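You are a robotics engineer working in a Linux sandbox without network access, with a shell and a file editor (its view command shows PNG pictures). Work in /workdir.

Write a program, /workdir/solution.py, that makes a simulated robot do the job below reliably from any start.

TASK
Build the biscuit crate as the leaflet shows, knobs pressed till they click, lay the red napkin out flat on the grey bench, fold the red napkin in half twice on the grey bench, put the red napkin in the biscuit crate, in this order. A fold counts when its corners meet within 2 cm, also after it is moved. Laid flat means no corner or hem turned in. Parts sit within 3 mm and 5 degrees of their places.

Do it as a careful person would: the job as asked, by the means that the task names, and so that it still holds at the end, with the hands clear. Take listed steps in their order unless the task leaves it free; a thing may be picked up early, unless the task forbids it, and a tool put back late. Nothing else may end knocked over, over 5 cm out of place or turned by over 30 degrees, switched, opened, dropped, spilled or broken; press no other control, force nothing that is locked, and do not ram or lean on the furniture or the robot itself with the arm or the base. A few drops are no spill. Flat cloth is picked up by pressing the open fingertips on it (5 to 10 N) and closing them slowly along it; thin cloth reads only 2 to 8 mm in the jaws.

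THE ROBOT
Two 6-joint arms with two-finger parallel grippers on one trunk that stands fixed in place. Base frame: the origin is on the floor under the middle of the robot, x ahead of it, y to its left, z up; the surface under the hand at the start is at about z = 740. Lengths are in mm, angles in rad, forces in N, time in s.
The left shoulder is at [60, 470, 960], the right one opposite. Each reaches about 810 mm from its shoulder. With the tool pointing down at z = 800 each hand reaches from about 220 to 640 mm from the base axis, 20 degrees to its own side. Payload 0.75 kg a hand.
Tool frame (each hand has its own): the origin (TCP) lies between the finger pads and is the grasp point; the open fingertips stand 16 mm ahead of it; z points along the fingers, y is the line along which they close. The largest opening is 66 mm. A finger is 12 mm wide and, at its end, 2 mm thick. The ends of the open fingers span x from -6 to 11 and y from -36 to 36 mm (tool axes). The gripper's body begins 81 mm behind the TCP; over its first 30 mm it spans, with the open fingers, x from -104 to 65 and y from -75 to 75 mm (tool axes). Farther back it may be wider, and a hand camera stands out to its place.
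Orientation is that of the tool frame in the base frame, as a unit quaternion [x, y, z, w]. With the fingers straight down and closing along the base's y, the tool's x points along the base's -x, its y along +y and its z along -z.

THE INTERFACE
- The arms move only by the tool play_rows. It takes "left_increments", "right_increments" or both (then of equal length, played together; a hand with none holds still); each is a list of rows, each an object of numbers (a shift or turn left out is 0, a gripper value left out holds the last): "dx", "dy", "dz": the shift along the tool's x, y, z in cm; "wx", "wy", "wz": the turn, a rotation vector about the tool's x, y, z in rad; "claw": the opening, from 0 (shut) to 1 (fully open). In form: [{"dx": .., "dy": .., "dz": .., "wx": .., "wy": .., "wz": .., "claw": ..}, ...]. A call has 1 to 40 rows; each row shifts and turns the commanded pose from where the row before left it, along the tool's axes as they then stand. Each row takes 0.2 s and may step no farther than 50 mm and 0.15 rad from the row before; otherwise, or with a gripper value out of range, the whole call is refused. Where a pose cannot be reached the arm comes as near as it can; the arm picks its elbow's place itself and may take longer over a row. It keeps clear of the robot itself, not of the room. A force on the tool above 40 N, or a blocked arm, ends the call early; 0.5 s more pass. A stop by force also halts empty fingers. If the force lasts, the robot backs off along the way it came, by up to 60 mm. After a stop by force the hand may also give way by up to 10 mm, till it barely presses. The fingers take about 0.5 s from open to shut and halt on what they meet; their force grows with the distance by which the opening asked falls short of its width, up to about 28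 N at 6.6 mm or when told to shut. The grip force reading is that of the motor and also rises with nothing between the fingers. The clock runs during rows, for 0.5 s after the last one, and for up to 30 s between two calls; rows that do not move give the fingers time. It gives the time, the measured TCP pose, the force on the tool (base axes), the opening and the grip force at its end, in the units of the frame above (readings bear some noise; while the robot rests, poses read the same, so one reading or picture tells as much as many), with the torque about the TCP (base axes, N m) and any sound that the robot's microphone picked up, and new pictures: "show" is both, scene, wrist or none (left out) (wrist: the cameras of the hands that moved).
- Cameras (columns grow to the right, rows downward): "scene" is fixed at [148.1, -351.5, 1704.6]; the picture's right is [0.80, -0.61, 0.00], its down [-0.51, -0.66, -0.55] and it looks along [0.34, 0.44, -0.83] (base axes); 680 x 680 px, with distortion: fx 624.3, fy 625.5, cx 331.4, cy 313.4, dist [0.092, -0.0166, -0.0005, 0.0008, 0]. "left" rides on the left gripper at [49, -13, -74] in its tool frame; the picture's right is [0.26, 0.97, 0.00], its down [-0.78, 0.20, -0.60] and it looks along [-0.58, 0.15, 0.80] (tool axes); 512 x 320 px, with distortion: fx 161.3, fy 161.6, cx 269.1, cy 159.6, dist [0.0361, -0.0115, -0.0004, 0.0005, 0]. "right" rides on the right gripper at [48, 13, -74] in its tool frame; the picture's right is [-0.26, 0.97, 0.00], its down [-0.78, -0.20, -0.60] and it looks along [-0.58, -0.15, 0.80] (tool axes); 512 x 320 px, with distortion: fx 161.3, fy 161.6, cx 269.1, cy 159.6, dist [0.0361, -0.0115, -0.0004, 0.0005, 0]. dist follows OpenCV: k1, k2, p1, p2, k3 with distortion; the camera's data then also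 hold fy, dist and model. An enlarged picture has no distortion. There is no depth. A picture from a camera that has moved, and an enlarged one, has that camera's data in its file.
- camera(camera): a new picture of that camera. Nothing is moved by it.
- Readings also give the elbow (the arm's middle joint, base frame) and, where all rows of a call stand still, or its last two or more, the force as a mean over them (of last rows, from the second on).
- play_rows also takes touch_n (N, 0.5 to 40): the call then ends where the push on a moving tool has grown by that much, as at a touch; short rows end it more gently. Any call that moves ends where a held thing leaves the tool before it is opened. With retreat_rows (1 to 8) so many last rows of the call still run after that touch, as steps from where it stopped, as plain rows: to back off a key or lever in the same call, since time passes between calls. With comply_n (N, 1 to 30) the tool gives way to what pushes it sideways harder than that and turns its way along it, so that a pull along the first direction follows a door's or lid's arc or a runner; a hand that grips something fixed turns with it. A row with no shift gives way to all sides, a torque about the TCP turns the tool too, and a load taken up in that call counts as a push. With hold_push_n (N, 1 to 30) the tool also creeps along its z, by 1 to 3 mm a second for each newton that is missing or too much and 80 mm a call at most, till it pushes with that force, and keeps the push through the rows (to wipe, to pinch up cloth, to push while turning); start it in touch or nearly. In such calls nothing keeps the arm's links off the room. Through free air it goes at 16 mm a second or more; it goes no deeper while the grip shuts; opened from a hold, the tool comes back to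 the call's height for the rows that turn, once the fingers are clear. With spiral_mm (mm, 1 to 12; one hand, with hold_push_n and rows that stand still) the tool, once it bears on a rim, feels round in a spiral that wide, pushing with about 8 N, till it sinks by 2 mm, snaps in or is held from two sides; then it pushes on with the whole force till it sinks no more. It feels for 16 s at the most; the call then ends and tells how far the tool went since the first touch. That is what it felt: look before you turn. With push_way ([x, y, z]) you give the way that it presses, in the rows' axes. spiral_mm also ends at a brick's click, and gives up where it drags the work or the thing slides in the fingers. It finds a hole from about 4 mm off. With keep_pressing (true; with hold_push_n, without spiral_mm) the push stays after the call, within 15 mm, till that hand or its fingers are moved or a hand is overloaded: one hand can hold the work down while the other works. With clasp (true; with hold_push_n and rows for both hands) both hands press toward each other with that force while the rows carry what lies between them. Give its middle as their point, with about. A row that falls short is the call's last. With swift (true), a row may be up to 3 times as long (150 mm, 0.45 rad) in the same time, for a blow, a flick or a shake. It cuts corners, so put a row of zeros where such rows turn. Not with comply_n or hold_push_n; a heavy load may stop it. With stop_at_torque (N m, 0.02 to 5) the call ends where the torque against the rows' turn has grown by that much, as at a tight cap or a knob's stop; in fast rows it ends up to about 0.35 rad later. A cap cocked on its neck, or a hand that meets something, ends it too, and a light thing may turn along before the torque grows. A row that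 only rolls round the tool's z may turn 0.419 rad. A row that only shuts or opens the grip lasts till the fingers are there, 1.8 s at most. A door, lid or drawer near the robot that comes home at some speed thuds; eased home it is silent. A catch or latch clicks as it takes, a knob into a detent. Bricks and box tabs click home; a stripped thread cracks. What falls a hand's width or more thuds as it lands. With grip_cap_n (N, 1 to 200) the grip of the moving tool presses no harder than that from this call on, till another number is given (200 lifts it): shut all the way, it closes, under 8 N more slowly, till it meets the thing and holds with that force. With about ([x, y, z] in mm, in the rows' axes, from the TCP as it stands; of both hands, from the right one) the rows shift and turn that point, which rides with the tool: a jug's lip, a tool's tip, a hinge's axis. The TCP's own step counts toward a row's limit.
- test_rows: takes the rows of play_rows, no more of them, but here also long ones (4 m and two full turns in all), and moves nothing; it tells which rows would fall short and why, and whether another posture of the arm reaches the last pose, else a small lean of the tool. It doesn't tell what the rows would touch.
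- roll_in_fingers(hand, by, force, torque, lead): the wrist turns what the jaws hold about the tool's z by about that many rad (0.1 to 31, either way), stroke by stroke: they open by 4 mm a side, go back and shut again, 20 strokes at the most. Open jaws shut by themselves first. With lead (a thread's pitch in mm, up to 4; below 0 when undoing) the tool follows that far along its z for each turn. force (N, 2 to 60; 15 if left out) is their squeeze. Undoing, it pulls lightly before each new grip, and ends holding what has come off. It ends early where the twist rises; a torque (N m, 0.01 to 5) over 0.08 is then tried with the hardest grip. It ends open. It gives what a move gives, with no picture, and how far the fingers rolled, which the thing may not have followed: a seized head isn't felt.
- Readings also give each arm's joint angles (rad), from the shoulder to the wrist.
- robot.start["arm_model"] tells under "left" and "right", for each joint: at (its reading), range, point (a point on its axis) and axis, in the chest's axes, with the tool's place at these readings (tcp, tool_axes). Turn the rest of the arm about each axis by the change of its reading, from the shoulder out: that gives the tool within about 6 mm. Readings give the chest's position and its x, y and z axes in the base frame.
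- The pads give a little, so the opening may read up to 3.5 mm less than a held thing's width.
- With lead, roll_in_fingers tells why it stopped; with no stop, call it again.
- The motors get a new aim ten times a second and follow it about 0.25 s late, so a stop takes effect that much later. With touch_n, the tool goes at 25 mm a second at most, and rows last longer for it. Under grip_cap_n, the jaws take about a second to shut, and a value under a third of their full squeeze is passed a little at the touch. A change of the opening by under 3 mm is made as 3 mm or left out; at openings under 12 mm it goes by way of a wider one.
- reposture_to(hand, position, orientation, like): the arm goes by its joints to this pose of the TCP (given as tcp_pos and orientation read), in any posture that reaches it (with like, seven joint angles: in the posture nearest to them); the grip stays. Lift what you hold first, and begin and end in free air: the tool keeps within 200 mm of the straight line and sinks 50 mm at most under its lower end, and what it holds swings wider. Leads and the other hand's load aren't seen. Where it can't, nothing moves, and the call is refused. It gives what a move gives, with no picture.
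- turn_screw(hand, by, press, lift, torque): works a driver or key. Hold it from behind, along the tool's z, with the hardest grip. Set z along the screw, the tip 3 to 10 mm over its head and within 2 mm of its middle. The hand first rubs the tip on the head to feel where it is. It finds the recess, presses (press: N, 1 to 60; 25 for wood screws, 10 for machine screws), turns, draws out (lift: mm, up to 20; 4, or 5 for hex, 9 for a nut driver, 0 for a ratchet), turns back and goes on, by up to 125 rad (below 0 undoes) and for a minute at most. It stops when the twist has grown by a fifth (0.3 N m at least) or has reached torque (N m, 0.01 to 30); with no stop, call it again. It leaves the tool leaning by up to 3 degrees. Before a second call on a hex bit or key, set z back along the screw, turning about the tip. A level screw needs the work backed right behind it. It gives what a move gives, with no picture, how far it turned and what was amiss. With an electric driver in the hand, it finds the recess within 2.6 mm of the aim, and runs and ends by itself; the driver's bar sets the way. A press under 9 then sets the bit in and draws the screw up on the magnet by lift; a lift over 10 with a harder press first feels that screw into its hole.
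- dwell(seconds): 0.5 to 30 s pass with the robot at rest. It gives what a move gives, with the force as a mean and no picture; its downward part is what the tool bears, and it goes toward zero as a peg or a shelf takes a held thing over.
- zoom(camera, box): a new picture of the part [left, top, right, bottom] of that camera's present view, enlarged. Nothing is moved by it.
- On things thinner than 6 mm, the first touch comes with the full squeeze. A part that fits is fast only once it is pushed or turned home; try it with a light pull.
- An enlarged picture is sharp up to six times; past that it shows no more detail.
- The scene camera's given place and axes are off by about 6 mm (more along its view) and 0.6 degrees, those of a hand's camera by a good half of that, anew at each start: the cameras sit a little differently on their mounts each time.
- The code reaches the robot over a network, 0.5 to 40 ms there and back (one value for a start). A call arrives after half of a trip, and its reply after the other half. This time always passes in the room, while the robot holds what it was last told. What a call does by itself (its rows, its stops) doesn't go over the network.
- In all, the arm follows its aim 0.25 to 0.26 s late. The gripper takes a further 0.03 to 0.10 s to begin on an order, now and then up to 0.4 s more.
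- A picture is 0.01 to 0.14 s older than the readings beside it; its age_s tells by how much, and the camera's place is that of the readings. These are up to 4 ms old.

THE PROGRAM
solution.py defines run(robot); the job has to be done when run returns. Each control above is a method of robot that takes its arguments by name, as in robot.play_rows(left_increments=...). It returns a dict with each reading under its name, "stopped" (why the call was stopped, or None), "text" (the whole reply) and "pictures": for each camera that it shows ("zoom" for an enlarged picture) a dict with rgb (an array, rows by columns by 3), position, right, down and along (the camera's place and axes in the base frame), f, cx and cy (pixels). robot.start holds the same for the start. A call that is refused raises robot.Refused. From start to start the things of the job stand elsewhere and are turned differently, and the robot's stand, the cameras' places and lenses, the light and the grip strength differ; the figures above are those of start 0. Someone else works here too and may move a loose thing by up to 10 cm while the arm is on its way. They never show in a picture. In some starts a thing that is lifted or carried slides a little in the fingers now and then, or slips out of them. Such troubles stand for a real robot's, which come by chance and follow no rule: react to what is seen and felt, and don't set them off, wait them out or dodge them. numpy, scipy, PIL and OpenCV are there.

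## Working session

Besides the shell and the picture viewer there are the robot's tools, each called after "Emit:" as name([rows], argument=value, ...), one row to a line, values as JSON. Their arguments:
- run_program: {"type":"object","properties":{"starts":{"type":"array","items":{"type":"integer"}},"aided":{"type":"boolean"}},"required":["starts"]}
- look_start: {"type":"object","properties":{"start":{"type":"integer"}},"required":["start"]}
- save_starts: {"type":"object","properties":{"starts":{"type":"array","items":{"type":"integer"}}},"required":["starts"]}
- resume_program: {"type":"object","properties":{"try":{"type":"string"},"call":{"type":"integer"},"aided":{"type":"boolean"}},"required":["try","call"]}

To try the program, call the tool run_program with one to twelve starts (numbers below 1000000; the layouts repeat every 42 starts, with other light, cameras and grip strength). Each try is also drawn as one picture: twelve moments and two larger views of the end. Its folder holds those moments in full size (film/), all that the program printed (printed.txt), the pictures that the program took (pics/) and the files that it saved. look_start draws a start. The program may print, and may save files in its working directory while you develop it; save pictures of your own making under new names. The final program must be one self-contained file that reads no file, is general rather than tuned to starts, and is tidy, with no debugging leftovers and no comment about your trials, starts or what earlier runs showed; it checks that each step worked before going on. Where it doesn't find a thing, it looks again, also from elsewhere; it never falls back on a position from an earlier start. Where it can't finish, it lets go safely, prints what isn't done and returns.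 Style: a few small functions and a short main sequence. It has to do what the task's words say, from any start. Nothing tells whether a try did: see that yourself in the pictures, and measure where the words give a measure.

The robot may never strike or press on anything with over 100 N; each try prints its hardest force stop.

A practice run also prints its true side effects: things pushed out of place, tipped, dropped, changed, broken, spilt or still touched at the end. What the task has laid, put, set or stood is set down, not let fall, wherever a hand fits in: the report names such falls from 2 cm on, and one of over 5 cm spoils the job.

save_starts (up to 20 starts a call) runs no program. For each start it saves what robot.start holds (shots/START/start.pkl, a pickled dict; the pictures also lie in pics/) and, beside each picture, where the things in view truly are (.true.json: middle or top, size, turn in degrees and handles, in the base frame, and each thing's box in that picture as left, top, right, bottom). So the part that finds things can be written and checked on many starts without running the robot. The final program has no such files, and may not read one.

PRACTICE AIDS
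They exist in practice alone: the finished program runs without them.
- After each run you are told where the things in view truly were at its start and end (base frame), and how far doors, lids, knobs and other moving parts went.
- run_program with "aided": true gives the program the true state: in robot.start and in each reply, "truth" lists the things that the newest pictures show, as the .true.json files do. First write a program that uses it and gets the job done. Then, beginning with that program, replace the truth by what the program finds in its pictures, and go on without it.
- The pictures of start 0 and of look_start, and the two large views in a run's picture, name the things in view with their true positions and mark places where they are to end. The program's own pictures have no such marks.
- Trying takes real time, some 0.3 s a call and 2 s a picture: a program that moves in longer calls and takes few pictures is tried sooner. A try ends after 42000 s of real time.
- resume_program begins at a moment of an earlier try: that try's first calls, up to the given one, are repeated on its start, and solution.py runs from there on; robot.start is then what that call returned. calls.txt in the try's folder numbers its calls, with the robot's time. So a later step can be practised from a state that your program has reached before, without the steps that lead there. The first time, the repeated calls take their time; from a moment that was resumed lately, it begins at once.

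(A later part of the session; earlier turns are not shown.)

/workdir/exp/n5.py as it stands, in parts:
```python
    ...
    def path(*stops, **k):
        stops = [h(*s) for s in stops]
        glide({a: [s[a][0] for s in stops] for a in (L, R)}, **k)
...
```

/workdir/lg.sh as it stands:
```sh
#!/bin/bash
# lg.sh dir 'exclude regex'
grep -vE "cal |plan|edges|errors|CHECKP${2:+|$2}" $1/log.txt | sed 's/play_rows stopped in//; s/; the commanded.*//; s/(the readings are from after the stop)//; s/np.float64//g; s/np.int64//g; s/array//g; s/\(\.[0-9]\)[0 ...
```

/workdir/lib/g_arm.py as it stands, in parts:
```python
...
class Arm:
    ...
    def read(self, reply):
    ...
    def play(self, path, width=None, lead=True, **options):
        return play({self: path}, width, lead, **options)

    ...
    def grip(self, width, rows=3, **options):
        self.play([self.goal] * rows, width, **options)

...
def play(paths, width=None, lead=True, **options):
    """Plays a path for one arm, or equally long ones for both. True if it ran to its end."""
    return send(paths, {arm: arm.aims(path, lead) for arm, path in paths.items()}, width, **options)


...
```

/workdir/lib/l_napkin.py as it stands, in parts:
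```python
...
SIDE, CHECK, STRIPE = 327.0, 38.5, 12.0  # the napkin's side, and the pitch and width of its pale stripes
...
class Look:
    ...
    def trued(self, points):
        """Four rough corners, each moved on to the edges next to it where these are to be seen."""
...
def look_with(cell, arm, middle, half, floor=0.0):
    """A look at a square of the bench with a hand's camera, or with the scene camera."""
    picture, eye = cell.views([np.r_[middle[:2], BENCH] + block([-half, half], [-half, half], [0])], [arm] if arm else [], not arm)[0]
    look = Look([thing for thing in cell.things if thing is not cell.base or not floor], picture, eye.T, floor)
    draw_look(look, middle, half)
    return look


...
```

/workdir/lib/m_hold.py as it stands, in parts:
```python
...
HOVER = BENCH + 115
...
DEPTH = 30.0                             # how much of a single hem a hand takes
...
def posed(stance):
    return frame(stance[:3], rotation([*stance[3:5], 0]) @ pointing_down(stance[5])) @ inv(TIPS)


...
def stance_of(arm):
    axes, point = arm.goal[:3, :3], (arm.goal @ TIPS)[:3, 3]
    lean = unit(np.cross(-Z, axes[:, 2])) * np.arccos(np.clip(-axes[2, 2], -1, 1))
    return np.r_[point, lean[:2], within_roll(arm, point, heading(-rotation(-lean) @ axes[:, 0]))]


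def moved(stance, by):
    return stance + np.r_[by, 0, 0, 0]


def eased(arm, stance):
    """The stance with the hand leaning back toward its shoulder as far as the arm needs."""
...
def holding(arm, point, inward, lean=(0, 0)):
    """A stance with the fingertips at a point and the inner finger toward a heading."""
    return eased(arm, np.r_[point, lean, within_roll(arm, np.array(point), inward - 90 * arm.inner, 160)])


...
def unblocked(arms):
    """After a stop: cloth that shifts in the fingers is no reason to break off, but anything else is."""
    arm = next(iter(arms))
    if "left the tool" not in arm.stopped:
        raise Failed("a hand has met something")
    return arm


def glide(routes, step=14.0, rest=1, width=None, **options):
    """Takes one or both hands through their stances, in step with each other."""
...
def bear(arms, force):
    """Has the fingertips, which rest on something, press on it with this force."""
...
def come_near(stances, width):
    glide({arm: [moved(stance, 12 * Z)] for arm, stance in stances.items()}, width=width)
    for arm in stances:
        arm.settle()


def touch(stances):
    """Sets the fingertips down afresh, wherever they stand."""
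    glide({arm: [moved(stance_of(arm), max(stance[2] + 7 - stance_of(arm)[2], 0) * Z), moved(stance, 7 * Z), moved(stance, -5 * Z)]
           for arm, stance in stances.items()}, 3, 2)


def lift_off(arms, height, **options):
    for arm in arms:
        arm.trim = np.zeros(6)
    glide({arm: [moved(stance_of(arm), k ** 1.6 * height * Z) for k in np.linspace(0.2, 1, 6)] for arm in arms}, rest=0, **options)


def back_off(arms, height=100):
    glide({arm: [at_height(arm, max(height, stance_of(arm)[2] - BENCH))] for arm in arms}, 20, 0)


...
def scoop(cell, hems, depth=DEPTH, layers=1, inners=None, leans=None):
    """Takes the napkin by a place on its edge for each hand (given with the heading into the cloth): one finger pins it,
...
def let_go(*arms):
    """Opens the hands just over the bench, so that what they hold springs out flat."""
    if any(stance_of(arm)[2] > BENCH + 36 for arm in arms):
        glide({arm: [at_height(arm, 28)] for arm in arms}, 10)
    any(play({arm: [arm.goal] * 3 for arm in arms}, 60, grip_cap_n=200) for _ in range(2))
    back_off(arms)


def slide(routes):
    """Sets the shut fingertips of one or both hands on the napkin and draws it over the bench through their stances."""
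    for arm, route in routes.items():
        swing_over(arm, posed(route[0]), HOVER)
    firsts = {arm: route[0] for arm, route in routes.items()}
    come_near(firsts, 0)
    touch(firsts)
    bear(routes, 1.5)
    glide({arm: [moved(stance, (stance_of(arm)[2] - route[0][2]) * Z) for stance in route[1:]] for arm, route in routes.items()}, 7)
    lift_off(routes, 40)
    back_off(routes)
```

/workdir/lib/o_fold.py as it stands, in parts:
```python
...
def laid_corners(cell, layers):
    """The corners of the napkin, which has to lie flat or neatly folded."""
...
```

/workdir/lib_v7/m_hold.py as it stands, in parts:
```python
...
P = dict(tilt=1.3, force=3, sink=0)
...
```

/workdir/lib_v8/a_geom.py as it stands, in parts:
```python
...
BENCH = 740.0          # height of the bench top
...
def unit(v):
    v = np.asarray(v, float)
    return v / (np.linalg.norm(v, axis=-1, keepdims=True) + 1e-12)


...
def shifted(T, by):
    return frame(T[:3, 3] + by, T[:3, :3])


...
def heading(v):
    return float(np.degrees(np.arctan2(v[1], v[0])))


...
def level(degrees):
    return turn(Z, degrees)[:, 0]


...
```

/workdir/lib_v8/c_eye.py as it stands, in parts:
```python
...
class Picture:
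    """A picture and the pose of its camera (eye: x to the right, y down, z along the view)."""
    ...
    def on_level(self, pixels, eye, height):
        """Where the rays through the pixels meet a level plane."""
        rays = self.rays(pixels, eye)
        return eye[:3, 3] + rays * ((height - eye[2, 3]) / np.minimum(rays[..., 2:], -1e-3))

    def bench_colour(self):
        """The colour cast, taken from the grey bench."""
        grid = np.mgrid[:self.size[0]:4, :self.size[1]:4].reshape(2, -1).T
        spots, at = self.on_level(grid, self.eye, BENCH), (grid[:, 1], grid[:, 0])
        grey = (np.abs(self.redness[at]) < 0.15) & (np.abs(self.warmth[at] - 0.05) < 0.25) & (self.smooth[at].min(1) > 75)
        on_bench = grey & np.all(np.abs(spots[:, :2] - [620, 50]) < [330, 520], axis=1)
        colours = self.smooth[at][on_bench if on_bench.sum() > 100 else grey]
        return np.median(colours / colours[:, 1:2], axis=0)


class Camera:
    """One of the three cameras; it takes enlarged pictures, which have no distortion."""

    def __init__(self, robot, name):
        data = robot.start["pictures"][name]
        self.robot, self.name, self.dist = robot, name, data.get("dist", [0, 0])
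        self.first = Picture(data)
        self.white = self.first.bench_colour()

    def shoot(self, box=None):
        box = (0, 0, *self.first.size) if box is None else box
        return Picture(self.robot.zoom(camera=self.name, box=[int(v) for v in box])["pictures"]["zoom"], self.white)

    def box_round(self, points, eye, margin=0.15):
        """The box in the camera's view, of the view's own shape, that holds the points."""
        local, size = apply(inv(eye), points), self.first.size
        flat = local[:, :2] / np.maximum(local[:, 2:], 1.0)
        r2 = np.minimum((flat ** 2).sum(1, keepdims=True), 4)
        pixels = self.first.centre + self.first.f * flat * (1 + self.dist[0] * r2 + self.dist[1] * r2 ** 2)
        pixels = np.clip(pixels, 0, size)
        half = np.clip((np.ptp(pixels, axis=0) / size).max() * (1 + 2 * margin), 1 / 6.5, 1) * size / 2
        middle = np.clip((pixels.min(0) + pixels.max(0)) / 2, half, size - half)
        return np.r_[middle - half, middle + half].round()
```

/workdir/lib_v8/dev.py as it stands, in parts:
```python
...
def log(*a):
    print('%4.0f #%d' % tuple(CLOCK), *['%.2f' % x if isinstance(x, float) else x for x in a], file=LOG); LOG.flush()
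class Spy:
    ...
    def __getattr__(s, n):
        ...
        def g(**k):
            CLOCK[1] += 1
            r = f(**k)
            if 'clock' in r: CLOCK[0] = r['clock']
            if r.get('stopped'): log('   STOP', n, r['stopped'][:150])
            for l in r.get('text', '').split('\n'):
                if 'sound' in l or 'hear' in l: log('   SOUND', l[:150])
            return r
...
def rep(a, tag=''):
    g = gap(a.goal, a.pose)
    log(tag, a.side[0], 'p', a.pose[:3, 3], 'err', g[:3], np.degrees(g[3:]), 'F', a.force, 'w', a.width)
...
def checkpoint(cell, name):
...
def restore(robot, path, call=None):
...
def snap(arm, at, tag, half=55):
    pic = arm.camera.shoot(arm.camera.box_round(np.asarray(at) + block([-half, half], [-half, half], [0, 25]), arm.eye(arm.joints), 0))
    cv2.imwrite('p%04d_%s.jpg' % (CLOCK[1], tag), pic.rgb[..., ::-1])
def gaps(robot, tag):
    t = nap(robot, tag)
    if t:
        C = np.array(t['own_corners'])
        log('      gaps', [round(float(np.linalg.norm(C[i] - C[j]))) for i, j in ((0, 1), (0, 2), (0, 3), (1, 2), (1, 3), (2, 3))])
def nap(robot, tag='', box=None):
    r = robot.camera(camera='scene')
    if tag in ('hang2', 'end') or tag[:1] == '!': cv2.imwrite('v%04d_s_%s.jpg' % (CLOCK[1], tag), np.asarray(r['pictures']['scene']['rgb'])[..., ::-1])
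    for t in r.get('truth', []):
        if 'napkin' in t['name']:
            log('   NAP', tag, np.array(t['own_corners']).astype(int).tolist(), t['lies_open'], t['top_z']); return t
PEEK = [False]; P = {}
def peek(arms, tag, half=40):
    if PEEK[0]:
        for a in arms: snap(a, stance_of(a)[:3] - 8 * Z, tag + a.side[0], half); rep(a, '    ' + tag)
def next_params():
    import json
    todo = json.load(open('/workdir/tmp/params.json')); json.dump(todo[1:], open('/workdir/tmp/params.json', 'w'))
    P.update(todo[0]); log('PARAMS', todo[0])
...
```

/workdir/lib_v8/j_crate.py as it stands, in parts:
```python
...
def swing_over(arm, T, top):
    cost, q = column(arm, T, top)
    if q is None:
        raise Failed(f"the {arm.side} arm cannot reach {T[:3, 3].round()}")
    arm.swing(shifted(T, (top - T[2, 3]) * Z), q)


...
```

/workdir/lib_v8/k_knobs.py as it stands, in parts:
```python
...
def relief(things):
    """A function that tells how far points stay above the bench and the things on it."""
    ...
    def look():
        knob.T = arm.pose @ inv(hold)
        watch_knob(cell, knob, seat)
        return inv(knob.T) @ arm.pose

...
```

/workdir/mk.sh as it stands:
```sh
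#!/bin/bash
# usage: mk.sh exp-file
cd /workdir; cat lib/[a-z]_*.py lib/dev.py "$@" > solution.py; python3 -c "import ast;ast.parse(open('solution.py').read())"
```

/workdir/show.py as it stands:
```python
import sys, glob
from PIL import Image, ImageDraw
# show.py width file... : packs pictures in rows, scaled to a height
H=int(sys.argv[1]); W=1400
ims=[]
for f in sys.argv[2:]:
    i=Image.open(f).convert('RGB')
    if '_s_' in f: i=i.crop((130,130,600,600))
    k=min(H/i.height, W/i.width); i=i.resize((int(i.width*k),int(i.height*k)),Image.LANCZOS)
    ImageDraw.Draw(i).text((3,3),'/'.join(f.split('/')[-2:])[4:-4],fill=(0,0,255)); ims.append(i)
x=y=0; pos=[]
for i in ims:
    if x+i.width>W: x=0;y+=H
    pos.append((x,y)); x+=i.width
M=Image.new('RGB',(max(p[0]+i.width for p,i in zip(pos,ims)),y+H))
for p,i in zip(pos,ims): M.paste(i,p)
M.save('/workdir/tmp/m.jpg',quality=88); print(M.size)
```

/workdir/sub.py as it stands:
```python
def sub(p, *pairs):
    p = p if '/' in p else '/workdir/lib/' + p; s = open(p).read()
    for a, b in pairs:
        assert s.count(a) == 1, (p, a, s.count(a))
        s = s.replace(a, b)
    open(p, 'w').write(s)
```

```bash
cd /workdir && cat fake.py; cat > tmp/wb.py <<'E'
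exec(open('fake.py').read())
import pickle,glob
for s in range(42):
    try: st=pickle.load(open(f'shots/{s}/start.pkl','rb'))
    except: continue
    print(s, *[np.round(Picture(st['pictures'][c]).bench_colour(),2).tolist() for c in ('scene','left','right')])
for f in sorted(glob.glob('runs/087_start10/v0[123]*look.pkl'))[:16]:
    d=pickle.load(open(f,'rb')); rgb=d['rgb'].reshape(-1,3).astype(float)
    m=(rgb[:,1]>110)&(rgb[:,0]<rgb[:,1]*1.1); c=np.median(rgb[m],0)
    print(f[-14:], d['rgb'].shape, np.round(d['white'],2).tolist(), np.round(c/c[1],2).tolist(), c)
E
python3 tmp/wb.py 2>&1 | tail -60
```

```text
exec(open('load.py').read())
class FakeRobot:
    start = pickle.load(open('shots/3/start.pkl','rb'))
cell = Cell(FakeRobot); L, R = cell.arms
cell.room_over = relief([])
0 [1.0099999904632568, 1.0, 1.0199999809265137] [1.0199999809265137, 1.0, 1.0] [0.9700000286102295, 1.0, 1.0199999809265137]
1 [1.0399999618530273, 1.0, 0.8999999761581421] [1.0099999904632568, 1.0, 0.8999999761581421] [0.9399999976158142, 1.0, 0.9800000190734863]
2 [1.0700000524520874, 1.0, 0.9200000166893005] [1.1200000047683716, 1.0, 0.9100000262260437] [1.0399999618530273, 1.0, 0.9300000071525574]
3 [0.9800000190734863, 1.0, 1.0499999523162842] [0.9900000095367432, 1.0, 1.0299999713897705] [0.9900000095367432, 1.0, 1.0199999809265137]
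4 [0.9800000190734863, 1.0, 0.9800000190734863] [0.9700000286102295, 1.0, 0.9900000095367432] [1.0, 1.0, 0.9700000286102295]
5 [1.0099999904632568, 1.0, 0.949999988079071] [1.0199999809265137, 1.0, 0.949999988079071] [0.9900000095367432, 1.0, 0.9900000095367432]
6 [0.9700000286102295, 1.0, 0.9700000286102295] [0.9599999785423279, 1.0, 0.9800000190734863] [1.0199999809265137, 1.0, 0.9399999976158142]
7 [0.9700000286102295, 1.0, 0.9800000190734863] [0.9700000286102295, 1.0, 0.9900000095367432] [1.0199999809265137, 1.0, 0.949999988079071]
8 [1.0199999809265137, 1.0, 0.9300000071525574] [1.0, 1.0, 0.9300000071525574] [1.0399999618530273, 1.0, 0.8999999761581421]
9 [1.0199999809265137, 1.0, 0.9599999785423279] [1.0299999713897705, 1.0, 0.9599999785423279] [1.059999942779541, 1.0, 0.9399999976158142]
10 [0.9900000095367432, 1.0, 0.9700000286102295] [0.9200000166893005, 1.0, 0.8799999952316284] [0.9900000095367432, 1.0, 1.0]
11 [0.9800000190734863, 1.0, 0.9399999976158142] [1.0199999809265137, 1.0, 0.949999988079071] [1.0299999713897705, 1.0, 0.9200000166893005]
12 [1.090000033378601, 1.0, 0.9100000262260437] [1.0700000524520874, 1.0, 0.9200000166893005] [1.0, 1.0, 0.949999988079071]
13 [0.9800000190734863, 1.0, 1.0299999713897705] [0.9399999976158142, 1.0, 1.0499999523162842] [1.0, 1.0, 1.0]
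14 [0.9900000095367432, 1.0, 1.0] [0.9900000095367432, 1.0, 0.9700000286102295] [1.0499999523162842, 1.0, 0.9399999976158142]
15 [1.0, 1.0, 1.0] [0.9900000095367432, 1.0, 1.0] [1.0099999904632568, 1.0, 1.0]
16 [1.0299999713897705, 1.0, 0.9900000095367432] [1.0199999809265137, 1.0, 0.9900000095367432] [0.9800000190734863, 1.0, 1.0199999809265137]
17 [1.0199999809265137, 1.0, 0.9399999976158142] [1.0, 1.0, 0.9599999785423279] [1.0299999713897705, 1.0, 0.949999988079071]
18 [1.0499999523162842, 1.0, 0.9900000095367432] [1.059999942779541, 1.0, 0.9599999785423279] [1.0700000524520874, 1.0, 0.9700000286102295]
19 [1.0499999523162842, 1.0, 0.9100000262260437] [1.0700000524520874, 1.0, 0.9300000071525574] [1.0299999713897705, 1.0, 0.9399999976158142]
20 [1.0700000524520874, 1.0, 0.8999999761581421] [1.0499999523162842, 1.0, 0.949999988079071] [1.0499999523162842, 1.0, 0.9599999785423279]
21 [0.9900000095367432, 1.0, 1.0099999904632568] [0.9800000190734863, 1.0, 1.0] [1.0199999809265137, 1.0, 0.9900000095367432]
22 [1.0399999618530273, 1.0, 0.9399999976158142] [1.0, 1.0, 0.949999988079071] [0.9900000095367432, 1.0, 0.9700000286102295]
23 [1.0, 1.0, 0.9300000071525574] [1.090000033378601, 1.0, 0.9100000262260437] [1.1100000143051147, 1.0, 0.8700000047683716]
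24 [1.059999942779541, 1.0, 0.9399999976158142] [1.0700000524520874, 1.0, 0.9100000262260437] [1.0499999523162842, 1.0, 0.9399999976158142]
25 [0.9900000095367432, 1.0, 0.9700000286102295] [1.0299999713897705, 1.0, 0.949999988079071] [1.0099999904632568, 1.0, 0.9599999785423279]
26 [1.0099999904632568, 1.0, 0.9599999785423279] [1.0, 1.0, 0.9599999785423279] [0.9800000190734863, 1.0, 0.9700000286102295]
27 [1.0399999618530273, 1.0, 0.9300000071525574] [1.0499999523162842, 1.0, 0.949999988079071] [1.0199999809265137, 1.0, 0.9700000286102295]
28 [1.0, 1.0, 0.9399999976158142] [1.0199999809265137, 1.0, 0.9200000166893005] [1.0299999713897705, 1.0, 0.9399999976158142]
29 [1.0, 1.0, 0.949999988079071] [1.0099999904632568, 1.0, 0.9599999785423279] [1.0099999904632568, 1.0, 0.9399999976158142]
30 [1.0499999523162842, 1.0, 0.8999999761581421] [1.0399999618530273, 1.0, 0.8999999761581421] [1.0099999904632568, 1.0, 0.9200000166893005]
31 [1.0, 1.0, 0.9599999785423279] [1.0, 1.0, 0.9700000286102295] [1.0099999904632568, 1.0, 0.9700000286102295]
32 [1.0399999618530273, 1.0, 0.8899999856948853] [1.0199999809265137, 1.0, 0.9100000262260437] [1.0399999618530273, 1.0, 0.8799999952316284]
33 [0.9900000095367432, 1.0, 0.9599999785423279] [1.0199999809265137, 1.0, 0.9700000286102295] [1.0199999809265137, 1.0, 0.9399999976158142]
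34 [1.0399999618530273, 1.0, 0.9599999785423279] [1.0299999713897705, 1.0, 0.9700000286102295] [1.1399999856948853, 1.0, 0.9100000262260437]
35 [1.059999942779541, 1.0, 0.9399999976158142] [0.9800000190734863, 1.0, 0.9700000286102295] [0.9800000190734863, 1.0, 0.9800000190734863]
36 [1.0299999713897705, 1.0, 0.9800000190734863] [0.9900000095367432, 1.0, 1.0] [1.0, 1.0, 0.9800000190734863]
37 [0.9900000095367432, 1.0, 0.9399999976158142] [1.0, 1.0, 0.9399999976158142] [0.9900000095367432, 1.0, 0.9300000071525574]
38 [1.090000033378601, 1.0, 0.9300000071525574] [1.0499999523162842, 1.0, 0.949999988079071] [1.0700000524520874, 1.0, 0.9300000071525574]
39 [1.0499999523162842, 1.0, 0.9100000262260437] [1.0499999523162842, 1.0, 0.8999999761581421] [1.0499999523162842, 1.0, 0.9300000071525574]
40 [1.0, 1.0, 0.9700000286102295] [1.0099999904632568, 1.0, 0.9599999785423279] [1.0399999618530273, 1.0, 0.9399999976158142]
41 [1.0299999713897705, 1.0, 0.9300000071525574] [0.9900000095367432, 1.0, 0.949999988079071] [1.0199999809265137, 1.0, 0.9399999976158142]
v0110_look.pkl (680, 680, 3) [0.9900000095367432, 1.0, 0.9700000286102295] [1.01, 1.0, 0.95] [171. 169. 160.]
v0151_look.pkl (680, 680, 3) [0.9900000095367432, 1.0, 0.9700000286102295] [1.0, 1.0, 0.95] [173. 173. 165.]
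v0156_look.pkl (320, 512, 3) [0.9900000095367432, 1.0, 1.0] [0.99, 1.0, 0.98] [167. 168. 165.]
v0177_look.pkl (320, 512, 3) [0.9200000166893005, 1.0, 0.8799999952316284] [0.79, 1.0, 1.11] [147. 185. 206.]
v0180_look.pkl (320, 512, 3) [0.9200000166893005, 1.0, 0.8799999952316284] [0.82, 1.0, 1.11] [146. 177. 196.]
v0199_look.pkl (320, 512, 3) [0.9200000166893005, 1.0, 0.8799999952316284] [0.8, 1.0, 1.11] [155. 193. 215.]
v0202_look.pkl (320, 512, 3) [0.9200000166893005, 1.0, 0.8799999952316284] [0.84, 1.0, 1.12] [152. 181. 203.]
v0222_look.pkl (680, 680, 3) [0.9900000095367432, 1.0, 0.9700000286102295] [1.01, 1.0, 0.95] [171. 169. 160.]
v0227_look.pkl (320, 512, 3) [0.9200000166893005, 1.0, 0.8799999952316284] [0.84, 1.0, 1.12] [135. 161. 181.]
v0245_look.pkl (320, 512, 3) [0.9900000095367432, 1.0, 1.0] [0.99, 1.0, 1.0] [190. 192. 192.]
v0248_look.pkl (320, 512, 3) [0.9900000095367432, 1.0, 1.0] [0.99, 1.0, 0.99] [169. 170. 168.]
v0266_look.pkl (320, 512, 3) [0.9900000095367432, 1.0, 1.0] [0.99, 1.0, 0.99] [183. 185. 184.]
v0269_look.pkl (320, 512, 3) [0.9900000095367432, 1.0, 1.0] [0.99, 1.0, 0.99] [155. 156. 155.]
v0290_look.pkl (680, 680, 3) [0.9900000095367432, 1.0, 0.9700000286102295] [1.01, 1.0, 0.95] [170. 169. 160.]
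v0296_look.pkl (320, 512, 3) [0.9200000166893005, 1.0, 0.8799999952316284] [0.8, 1.0, 1.12] [129. 162. 181.]
v0297_look.pkl (320, 512, 3) [0.9900000095367432, 1.0, 1.0] [0.99, 1.0, 1.01] [164. 166. 167.]
```

```bash
cd /workdir && grep CHECKP runs/087_start3/log.txt runs/087_start16/log.txt; cat exp/w2.py; cat > tmp/wb.py <<'E'
exec(open('fake.py').read())
import pickle,glob
def new(self):
    grid = np.mgrid[:self.size[0]:4, :self.size[1]:4].reshape(2, -1).T
    colours = self.smooth[grid[:, 1], grid[:, 0]]
    on_bench = np.all(np.abs(self.on_level(grid, self.eye, BENCH)[:, :2] - [620, 50]) < [360, 520], axis=1)
    casts = (colours / (colours[:, 1:2] + 1))[on_bench & (colours.min(1) > 60) & (colours.max(1) < 250)]
    alike = np.abs(casts[::7, None] - casts).max(2) < 0.04
    return np.median(casts[alike[alike.sum(1).argmax()]], axis=0), alike.sum(1).max(), len(casts)
for s in range(45):
    st=pickle.load(open(f'shots/{s}/start.pkl','rb'))
    for c in ('scene','left','right'):
        p=Picture(st['pictures'][c]); a=p.bench_colour(); b,n,m=new(p)
        if np.abs(a-b).max()>0.035 or n<0.35*m: print(s,c,'%.2f %.2f'%(a[0],a[2]),'| %.2f %.2f'%(b[0],b[2]),n,m)
E
python3 tmp/wb.py 2>&1 | tail -60
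```

```text
runs/087_start3/log.txt: 166 #144 CHECKPOINT aside
runs/087_start3/log.txt: 221 #180 CHECKPOINT swapped
runs/087_start3/log.txt: 716 #418 CHECKPOINT step0
runs/087_start3/log.txt: 758 #444 CHECKPOINT step1
runs/087_start3/log.txt: 844 #493 CHECKPOINT step2
runs/087_start16/log.txt: 113 #120 CHECKPOINT aside
runs/087_start16/log.txt: 169 #156 CHECKPOINT swapped
runs/087_start16/log.txt: 705 #397 CHECKPOINT step0
runs/087_start16/log.txt: 747 #422 CHECKPOINT step1
runs/087_start16/log.txt: 826 #465 CHECKPOINT step2


def run(robot):
    robot = Spy(robot); next_params()
    cell = restore(robot, '/workdir/runs/' + P['from']); L, R = cell.arms
    try:
        cloth(cell, P.get('first', 0))
    except Failed as e:
        log('FAILED', e); print('FAILED', e)
10 left 0.92 0.88 | 0.79 1.11 1511 2990
```

```bash
cd /workdir && python3 - <<'E'
from sub import sub
s=open('lib/c_eye.py').read()
a=s.index("        spots, at = self.on_level(grid"); b=s.index("class Camera")
s=s[:a]+'''        colours = self.smooth[grid[:, 1], grid[:, 0]]
        on_bench = np.all(np.abs(self.on_level(grid, self.eye, BENCH)[:, :2] - [620, 50]) < [360, 520], axis=1)
        casts = (colours / (colours[:, 1:2] + 1))[on_bench & (colours.min(1) > 60) & (colours.max(1) < 250)]
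        alike = np.abs(casts[::7, None] - casts).max(2) < 0.04
        return np.median(casts[alike[alike.sum(1).argmax()]], axis=0)


'''+s[b:]
s=s.replace('"""The colour cast, taken from the grey bench."""','"""The colour cast: the commonest hue on the grey bench."""')
open('lib/c_eye.py','w').write(s)
sub('lib/dev.py',("            if r.get('stopped'): log(","            if P.get('jaws') and 'left_width' in r: log('      jaws', n, {a: b for a, b in k.items() if 'incr' not in a and n == 'play_rows'}, [np.round([row['claw'] * 66 for row in v if 'claw' in row][-2:], 1).tolist() for a, v in k.items() if 'incr' in a], r['left_width'], r['left_grasp_force'], '|', r['right_width'], r['right_grasp_force'])\n            if r.get('stopped'): log("))
E
cat > exp/w3.py <<'E'


def run(robot):
    robot = Spy(robot); next_params()
    cell = restore(robot, '/workdir/runs/' + P['from'], P.get('call')); L, R = cell.arms
    cell.room_over = relief(cell.things)
    try:
        exec(open('/workdir/exp/' + P['do']).read(), {**globals(), **locals()})
    except Failed as e:
        log('FAILED', e); print('FAILED', e)
E
cat > exp/x_iron.py <<'E'
def corner(i): return np.array(nap(robot, 'c')['own_corners'][i], float)
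c = corner(3); c[2] = 741
out = unit([1, -1, 0])
first = eased(R, np.r_[c - 25 * out + 2 * Z, 0, 0, heading(c - R.shoulder)])
swing_over(R, posed(first), HOVER)
snap(R, c, 'before')
# press on the corner itself, from above
for k, (off, force) in enumerate(((6, 8), (-4, 12))):
    s = moved(first, (25 + off) * out)
    glide({R: [moved(s, 35 * Z - 14 * out)]}, width=0); come_near({R: s}, 0); touch({R: s}); bear([R], force); rep(R, 'press'); nap(robot, 'pressed')
    robot.dwell(seconds=3)
    lift_off([R], 40); nap(robot, 'after'); R.grip(66); snap(R, c, 'after%d' % k)
back_off([R])
# hard squeeze on a clean corner
P['jaws'] = 1
c = corner(1); c[2] = 741
scoop(cell, {L: (c + [0, -29, 0], 0)})
for _ in range(3): L.read(robot.dwell(seconds=0.5))
nap(robot, 'held')
let_go(L); nap(robot, 'light'); snap(L, c, 'light')
c = corner(1); c[2] = 741
scoop(cell, {L: (c + [0, -29, 0], 0)})
L.grip(0, 5, grip_cap_n=200); robot.dwell(seconds=4); nap(robot, 'held hard')
let_go(L); nap(robot, 'hard'); snap(L, c, 'hard')
robot.dwell(seconds=20); nap(robot, 'later')
E
echo '[{"from":"087_start3/step0.pkl","do":"x_iron.py"}]' > tmp/params.json; ./mk.sh exp/w3.py
```

```text
(no output)
```

Emit:
resume_program(try="runs/087_start3", call=418, aided=true)

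```text
start 3: the program ran to its end; ended at 829 s after 69 calls; force stops 1, the hardest at 46 N; side effects: none; picture: runs/088_start3/film.png
truly, at the start (base frame, mm): crate base middle [493.0, 64.0, 779.0], turned -78.0 degrees; green fir side middle [475.0, 405.0, 773.0], turned 0.0 degrees; red star side middle [475.0, 370.0, 773.0], turned 0.0 degrees; cream arched side middle [475.0, 335.0, 784.0], turned 0.0 degrees; green fir side middle [475.0, 300.0, 773.0], turned 0.0 degrees; handle rail middle [475.0, 486.0, 781.0], turned 0.0 degrees; handle rail middle [475.0, 443.0, 781.0], turned 0.0 degrees; red corner knob middle [303.0, 489.0, 759.0], turned -78.0 degrees; red corner knob middle [277.0, 421.0, 752.0], turned 149.0 degrees; red corner knob middle [320.0, 347.0, 759.0], turned -102.0 degrees; red corner knob middle [268.0, 248.0, 750.0], turned -119.0 degrees; red napkin middle [428.0, -245.0, 756.0], its own corners [[388.0, -284.0, 741.0], [329.0, -239.0, 754.0], [415.0, -145.0, 741.0], [532.0, -329.0, 741.0]], 35% lying open; grey bench top [645.0, 30.0, 740.0], turned 90.0 degrees; biscuit crate top [493.0, 64.0, 749.0], turned -78.0 degrees; crate parts board middle [450.0, 390.0, 750.0], turned -90.0 degrees
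truly, at the end (base frame, mm): crate base middle [376.0, -410.0, 779.0], turned -95.0 degrees; green fir side middle [475.0, 405.0, 773.0], turned 0.0 degrees; red star side middle [475.0, 370.0, 773.0], turned 0.0 degrees; cream arched side middle [475.0, 335.0, 784.0], turned 0.0 degrees; green fir side middle [475.0, 300.0, 773.0], turned 0.0 degrees; handle rail middle [475.0, 486.0, 781.0], turned 0.0 degrees; handle rail middle [475.0, 443.0, 781.0], turned 0.0 degrees; red corner knob middle [303.0, 489.0, 759.0], turned -78.0 degrees; red corner knob middle [277.0, 421.0, 752.0], turned 149.0 degrees; red corner knob middle [320.0, 347.0, 759.0], turned -102.0 degrees; red corner knob middle [268.0, 248.0, 750.0], turned -119.0 degrees; red napkin middle [433.0, 13.0, 741.0], its own corners [[594.0, 180.0, 741.0], [265.0, 176.0, 746.0], [268.0, -150.0, 745.0], [585.0, -131.0, 754.0]], 98% lying open; grey bench top [645.0, 30.0, 740.0], turned 90.0 degrees; crate parts board middle [450.0, 390.0, 750.0], turned -90.0 degrees; biscuit crate leaflet middle [806.0, 117.0, 873.0], turned -82.0 degrees
```

```bash
cd /workdir; d=$(ls -d runs/*|tail -1); ./lg.sh $d; python3 show.py 260 $d/p0*.jpg
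```

```text
   0 #0 PARAMS {'from': '087_start3/step0.pkl', 'do': 'x_iron.py'}
   0 #419    NAP c [[620, 156, 747], [291, 166, 747], [282, -165, 747], [597, -151, 762]] 0.97 762.00
 728 #426 press r p [ 601.1 -156.1  757.1] err [ 1.6  0.4 -0.2] [ 0.2 -0.3  0. ] F [-3.6 -0.9 13.2] w 0.00
 728 #427    NAP pressed [[620, 156, 747], [291, 166, 747], [282, -165, 747], [605, -151, 743]] 0.98 753.00
 734 #430    NAP after [[620, 156, 747], [291, 166, 747], [282, -165, 747], [599, -150, 754]] 0.98 754.00
 742 #437 press r p [ 593.7 -148.9  757.2] err [ 1.2  0.5 -0.3] [ 0.3 -0.4  0.1] F [ 3.2  2.6 15.9] w 0.00
 742 #438    NAP pressed [[620, 156, 747], [291, 166, 747], [283, -166, 746], [602, -150, 753]] 0.98 753.00
 748 #441    NAP after [[620, 156, 747], [291, 166, 747], [283, -166, 747], [600, -151, 754]] 0.98 754.00
 750 #445    NAP c [[620, 156, 747], [291, 166, 747], [283, -166, 747], [600, -151, 754]] 0.98 754.00
 752 #446       jaws reposture_to {} [] 0.00 18.80 | 65.70 0.10
 754 #447       jaws play_rows {} [[66.0, 66.0]] 66.00 0.00 | 65.70 0.00
 755 #449       jaws play_rows {} [[46.0, 46.0]] 46.00 0.10 | 65.70 0.20
 756 #450       jaws dwell {} [] 46.00 0.00 | 65.70 0.10
 759 #451       jaws play_rows {} [[]] 46.20 0.50 | 65.70 0.00
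 762 #452       jaws play_rows {} [[]] 45.80 0.00 | 65.70 0.10
 765 #453       jaws play_rows {} [[]] 46.00 0.30 | 65.70 0.10
 767 #454       jaws play_rows {} [[]] 45.80 0.10 | 65.70 0.00
 767 #454   straddle [ 1.4  0.3 -0.3  0.9]
 770 #455       jaws play_rows {'grip_cap_n': 200} [[2.0, 2.0]] 2.10 1.10 | 65.70 0.00
 770 #455    STOP  row 11 (left hand): the held thing left the tool
 771 #456       jaws play_rows {'grip_cap_n': 200} [[2.0, 2.0]] 2.10 1.60 | 65.70 0.10
 772 #457       jaws play_rows {'grip_cap_n': 5} [[]] 2.10 1.60 | 65.70 0.10
 772 #457   SCOOPED 30.00 [2.1] [2.1] [1.6]
 773 #458       jaws dwell {} [] 2.10 1.00 | 65.70 0.00
 774 #459       jaws dwell {} [] 2.10 2.00 | 65.70 0.00
 776 #460       jaws dwell {} [] 2.10 1.70 | 65.70 0.00
 776 #461    NAP held [[607, 169, 741], [311, 159, 792], [271, -150, 745], [589, -142, 754]] 0.94 792.00
 777 #462       jaws play_rows {'grip_cap_n': 200} [[60.0, 60.0]] 59.80 0.00 | 65.70 0.00
 778 #463       jaws play_rows {} [[]] 59.80 0.10 | 65.70 0.00
 778 #464    NAP light [[607, 169, 741], [280, 171, 755], [271, -150, 745], [589, -142, 754]] 0.97 756.00
 778 #466    NAP c [[607, 169, 741], [280, 171, 755], [271, -150, 745], [589, -142, 754]] 0.97 756.00
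 779 #467       jaws reposture_to {} [] 59.80 0.20 | 65.70 0.10
 781 #468       jaws play_rows {} [[66.0, 66.0]] 65.80 0.00 | 65.70 0.10
 782 #470       jaws play_rows {} [[46.0, 46.0]] 45.80 0.10 | 65.70 0.00
 783 #471       jaws dwell {} [] 45.80 0.10 | 65.70 0.00
 786 #472       jaws play_rows {} [[]] 45.90 0.20 | 65.70 0.10
 789 #473       jaws play_rows {} [[]] 45.40 0.10 | 65.70 0.10
 792 #474       jaws play_rows {} [[]] 46.00 0.60 | 65.70 0.10
 794 #475       jaws play_rows {} [[]] 45.80 0.00 | 65.70 0.10
 794 #475   straddle [ 1.2  0.7 -0.   1.6]
 797 #476       jaws play_rows {'grip_cap_n': 200} [[2.0, 2.0]] 2.20 1.30 | 65.70 0.00
 797 #476    STOP  row 11 (left hand): the held thing left the tool
 798 #477       jaws play_rows {'grip_cap_n': 200} [[2.0, 2.0]] 2.20 1.10 | 65.70 0.00
 800 #478       jaws play_rows {'grip_cap_n': 5} [[]] 1.90 0.40 | 65.70 0.10
 800 #478   SCOOPED 30.00 [2.2] [1.9] [0.4]
 802 #479       jaws play_rows {'grip_cap_n': 200} [[0.0, 0.0]] 1.90 0.70 | 65.70 0.00
 806 #480       jaws dwell {} [] 1.90 0.40 | 65.70 0.20
 806 #481    NAP held hard [[594, 180, 741], [299, 156, 798], [268, -150, 745], [585, -131, 754]] 0.95 798.00
 807 #482       jaws play_rows {'grip_cap_n': 200} [[60.0, 60.0]] 59.70 0.00 | 65.70 0.10
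 809 #483       jaws play_rows {} [[]] 59.70 0.10 | 65.70 0.20
 809 #484    NAP hard [[594, 180, 741], [265, 176, 746], [268, -150, 745], [585, -131, 754]] 0.98 754.00
 829 #486       jaws dwell {} [] 59.70 0.00 | 65.70 0.00
 829 #487    NAP later [[594, 180, 741], [265, 176, 746], [268, -150, 745], [585, -131, 754]] 0.98 754.00
(1248, 520)
```

View /workdir/tmp/m.jpg

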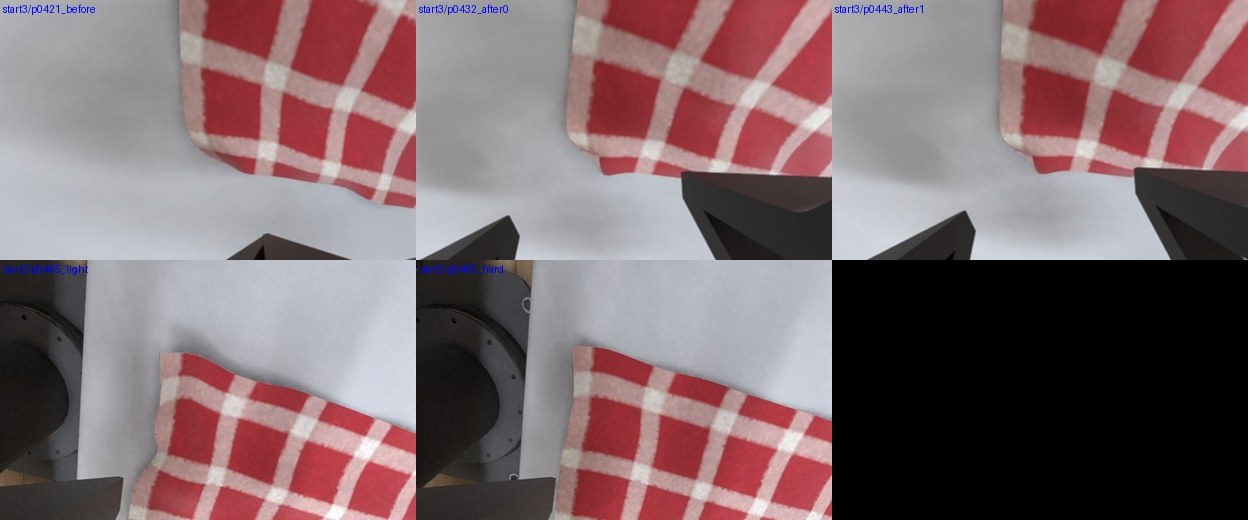

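```bash
cd /workdir && python3 - <<'E'
from sub import sub
sub('lib/m_hold.py',('''def slide(routes):''','''def roll_out(arms, ahead, far, rise=6.0):
    """Opens the hands low over the bench while the rear finger goes on toward a heading and tips the held hem over."""
    shares, paths = np.array([0.1, 0.25, 0.45, 0.7, 1, 1]), {}
    widths = 5 + 45 * np.minimum(1.5 * shares, 1)
    for arm in arms:
        front = arm.goal[:3, 1] * np.sign(arm.goal[:3, 1] @ level(ahead))
        paths[arm] = [shifted(arm.goal, k * (far * level(ahead) + rise * Z) + w / 2 * front) for k, w in zip(shares, widths)]
    while not play(paths, widths, grip_cap_n=200):
        unblocked(arms)
        paths, widths = {arm: path[-3:] for arm, path in paths.items()}, widths[-3:]
    back_off(arms)


def slide(routes):'''))
E
cat > exp/x_f0.py <<'E'
corners = laid_corners(cell, 1); layers = 1
left, right = cell.arms
depth, insets, inners, leans = (P.get('depth', DEPTH), (26, 26), (1, 1), (0, 0))
inners, leans, across = dict(zip(cell.arms, inners)), dict(zip(cell.arms, leans)), unit(corners[3] - corners[0])
spots = {left: corners[3] - insets[0] * across, right: corners[0] + insets[1] * across}
PEEK[0] = True; P['jaws'] = 1
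scoop(cell, {arm: (spot, heading(across) - 90) for arm, spot in spots.items()}, depth, layers, inners, leans)
P['jaws'] = 0
gaps(cell.robot, 'scooped')
far_right, far_left = look_with(cell, None, corners[1:3].mean(0), 200).trued(corners)[1:3]
pickle.dump((far_right, far_left, spots[left], spots[right]), open('far.pkl', 'wb'))
checkpoint(cell, 'scooped')
exec(open('/workdir/exp/x_f1.py').read())
E
cat > exp/x_f1.py <<'E'
left, right = cell.arms; depth = P.get('depth', DEPTH); PEEK[0] = True
far_right, far_left, sl, sr = pickle.load(open('far.pkl' if os.path.exists('far.pkl') else '/workdir/runs/' + P['from'].split('/')[0] + '/far.pkl', 'rb'))
across = unit(far_left - far_right)
inward, radius = heading(across) - 90, SIDE / 2 - depth - 5
log('far', far_right, far_left)
ends = {right: far_right + 27.5 * across}
ends[left] = ends[right] + (np.linalg.norm(sl - sr) - 3) * across
arc = [(SIDE / 2 + radius * np.cos(a), radius * np.sin(a)) for a in np.radians([35, 65, 92, 122, 148])] + [(depth + P['back'] + 12, P['up'] + 14), (depth + P['back'], P['up'])]
glide({arm: [holding(arm, end - back * level(inward) + up * Z, inward) for back, up in arc] for arm, end in ends.items()}, 12, 2)
gaps(cell.robot, 'over'); peek(cell.arms, 'over'); log('lean', *[stance_of(a)[3:5] * 57 for a in cell.arms])
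roll_out(cell.arms, inward, P['push'], P['rise'])
gaps(cell.robot, 'out')
for a in cell.arms: snap(a, ends[a] - 20 * X, 'out', 60)
E
echo '[{"from":"087_start3/step0.pkl","do":"x_f0.py","back":6,"up":8,"push":20,"rise":6}]' > tmp/params.json; ./mk.sh exp/w3.py
```

```text
(no output)
```

Emit:
resume_program(try="runs/087_start3", call=418, aided=true)

```text
start 3: the program ran to its end; ended at 778 s after 39 calls; force stops 0; side effects: none; picture: runs/089_start3/film.png
truly, at the start (base frame, mm): crate base middle [493.0, 64.0, 779.0], turned -78.0 degrees; green fir side middle [475.0, 405.0, 773.0], turned 0.0 degrees; red star side middle [475.0, 370.0, 773.0], turned 0.0 degrees; cream arched side middle [475.0, 335.0, 784.0], turned 0.0 degrees; green fir side middle [475.0, 300.0, 773.0], turned 0.0 degrees; handle rail middle [475.0, 486.0, 781.0], turned 0.0 degrees; handle rail middle [475.0, 443.0, 781.0], turned 0.0 degrees; red corner knob middle [303.0, 489.0, 759.0], turned -78.0 degrees; red corner knob middle [277.0, 421.0, 752.0], turned 149.0 degrees; red corner knob middle [320.0, 347.0, 759.0], turned -102.0 degrees; red corner knob middle [268.0, 248.0, 750.0], turned -119.0 degrees; red napkin middle [428.0, -245.0, 756.0], its own corners [[388.0, -284.0, 741.0], [329.0, -239.0, 754.0], [415.0, -145.0, 741.0], [532.0, -329.0, 741.0]], 35% lying open; grey bench top [645.0, 30.0, 740.0], turned 90.0 degrees; biscuit crate top [493.0, 64.0, 749.0], turned -78.0 degrees; crate parts board middle [450.0, 390.0, 750.0], turned -90.0 degrees
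truly, at the end (base frame, mm): crate base middle [376.0, -410.0, 779.0], turned -95.0 degrees; green fir side middle [475.0, 405.0, 773.0], turned 0.0 degrees; red star side middle [475.0, 370.0, 773.0], turned 0.0 degrees; cream arched side middle [475.0, 335.0, 784.0], turned 0.0 degrees; green fir side middle [475.0, 300.0, 773.0], turned 0.0 degrees; handle rail middle [475.0, 486.0, 781.0], turned 0.0 degrees; handle rail middle [475.0, 443.0, 781.0], turned 0.0 degrees; red corner knob middle [303.0, 489.0, 759.0], turned -78.0 degrees; red corner knob middle [277.0, 421.0, 752.0], turned 149.0 degrees; red corner knob middle [320.0, 347.0, 759.0], turned -102.0 degrees; red corner knob middle [268.0, 248.0, 750.0], turned -119.0 degrees; red napkin middle [529.0, 1.0, 742.0], its own corners [[622.0, 155.0, 741.0], [621.0, 158.0, 744.0], [598.0, -165.0, 744.0], [598.0, -163.0, 743.0]], 50% lying open; grey bench top [645.0, 30.0, 740.0], turned 90.0 degrees; biscuit crate leaflet middle [806.0, 117.0, 873.0], turned -82.0 degrees; crate parts board middle [450.0, 390.0, 750.0], turned -90.0 degrees
```

```bash
cd /workdir; d=$(ls -d runs/*|tail -1); ./lg.sh $d; grep CHECKP $d/log.txt; python3 show.py 220 $d/p0*.jpg
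```

```text
   0 #0 PARAMS {'from': '087_start3/step0.pkl', 'do': 'x_f0.py', 'back': 6, 'up': 8, 'push': 20, 'rise': 6}
 722 #422    NAP laid1 [[620, 156, 747], [291, 166, 747], [282, -165, 747], [597, -151, 762]] 0.97 762.00
 722 #422       gaps [329, 466, 308, 331, 441, 316]
 722 #422    squares 64 area 1.02
 722 #422    flat: ripple 8.91 missing 6.00 [7. 7.]
 724 #423       jaws reposture_to {} [] 0.00 19.20 | 0.00 19.30
 726 #424       jaws reposture_to {} [] 0.00 18.50 | 0.00 18.80
 728 #425       jaws play_rows {} [[66.0, 66.0], [66.0, 66.0]] 65.70 0.10 | 66.00 0.10
 730 #428       jaws play_rows {} [[46.0, 46.0], [46.0, 46.0]] 45.80 0.00 | 46.00 0.10
 731 #429       jaws dwell {} [] 45.80 0.00 | 46.00 0.10
 732 #430       jaws dwell {} [] 45.80 0.00 | 46.00 0.10
 734 #431       jaws play_rows {} [[], []] 46.00 1.00 | 46.00 0.50
 737 #432       jaws play_rows {} [[], []] 45.40 0.00 | 45.80 0.10
 741 #433       jaws play_rows {} [[], []] 45.80 0.10 | 46.00 0.10
 742 #434       jaws play_rows {} [[], []] 45.40 0.10 | 45.90 0.00
 742 #434   straddle [ 1.   0.8 -0.2  1.6] [-2.   1.4  0.1  2.3]
 745 #435       jaws play_rows {'grip_cap_n': 200} [[2.0, 2.0], [2.0, 2.0]] 14.40 0.00 | 14.20 0.90
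 745 #435    STOP  row 8 (left hand): the held thing left the tool
 746 #436       jaws play_rows {'grip_cap_n': 200} [[2.0, 2.0], [2.0, 2.0]] 8.80 9.80 | 2.10 1.30
 746 #436   JAM left 8.80
 748 #437       jaws play_rows {} [[13.8, 13.8]] 13.20 0.20 | 2.10 1.30
 749 #438       jaws play_rows {} [[2.0, 2.0]] 8.10 13.40 | 2.10 1.50
 749 #438   JAM left 8.10
 750 #439       jaws play_rows {} [[16.1, 16.1]] 15.80 0.10 | 2.10 1.30
 756 #440       jaws play_rows {} [[2.0, 2.0]] 8.50 7.10 | 2.10 1.40
 756 #440   JAM left 8.50
 758 #441       jaws play_rows {} [[20.5, 20.5]] 20.10 0.00 | 2.10 1.30
 764 #442       jaws play_rows {} [[2.0, 2.0]] 8.40 11.40 | 2.10 1.10
 766 #443       jaws play_rows {'grip_cap_n': 5} [[], []] 1.80 24.00 | 1.90 1.10
 766 #443    STOP  row 5 (left hand): the held thing left the tool
 767 #444       jaws play_rows {'grip_cap_n': 5} [[], []] 2.10 1.10 | 1.90 1.30
 767 #444   SCOOPED 30.00 [8.4, 2.1] [2.1, 1.9] [1.1, 1.3]
 767 #445     up l p [308.1 142.4 778.4] err [-1.2  2.1 -3.3] [0.5 0.5 0.1] F [-1.   0.3 -6.4] w 2.10
 767 #446     up r p [ 299.4 -147.1  776.8] err [-2.1 -1.2 -2.3] [-0.3  0.4 -0.2] F [-2.3 -1.  -6.6] w 1.90
 767 #447    NAP scooped [[604, 158, 741], [307, 161, 783], [301, -165, 780], [578, -151, 762]] 0.92 783.00
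 767 #447       gaps [300, 445, 311, 326, 414, 278]
 767 #448 far [ 594.8 -166.3  741. ] [609.1 160.2 741. ]
 775 #450    NAP over [[611, 156, 741], [569, 162, 770], [555, -161, 760], [585, -152, 762]] 0.50 770.00
 775 #450       gaps [51, 322, 310, 323, 315, 31]
 775 #451     over l p [568.4 145.9 765.3] err [0.9 0.8 0.7] [-0.1 -0.1  0.2] F [14.5 -9.2 -0.6] w 3.30
 775 #452     over r p [ 554.5 -144.7  757.3] err [-2.2 -1.6 -6.7] [-0.3  0.7 -0. ] F [-0.5  0.4  3.2] w 1.90
 775 #452 lean [-11.  -17.3] [  7.6 -11.4]
 778 #455    NAP out [[622, 155, 741], [621, 158, 744], [598, -165, 744], [598, -163, 743]] 0.50 750.00
 778 #455       gaps [4, 321, 319, 324, 322, 2]
 767 #448 CHECKPOINT scooped
(1056, 440)
```

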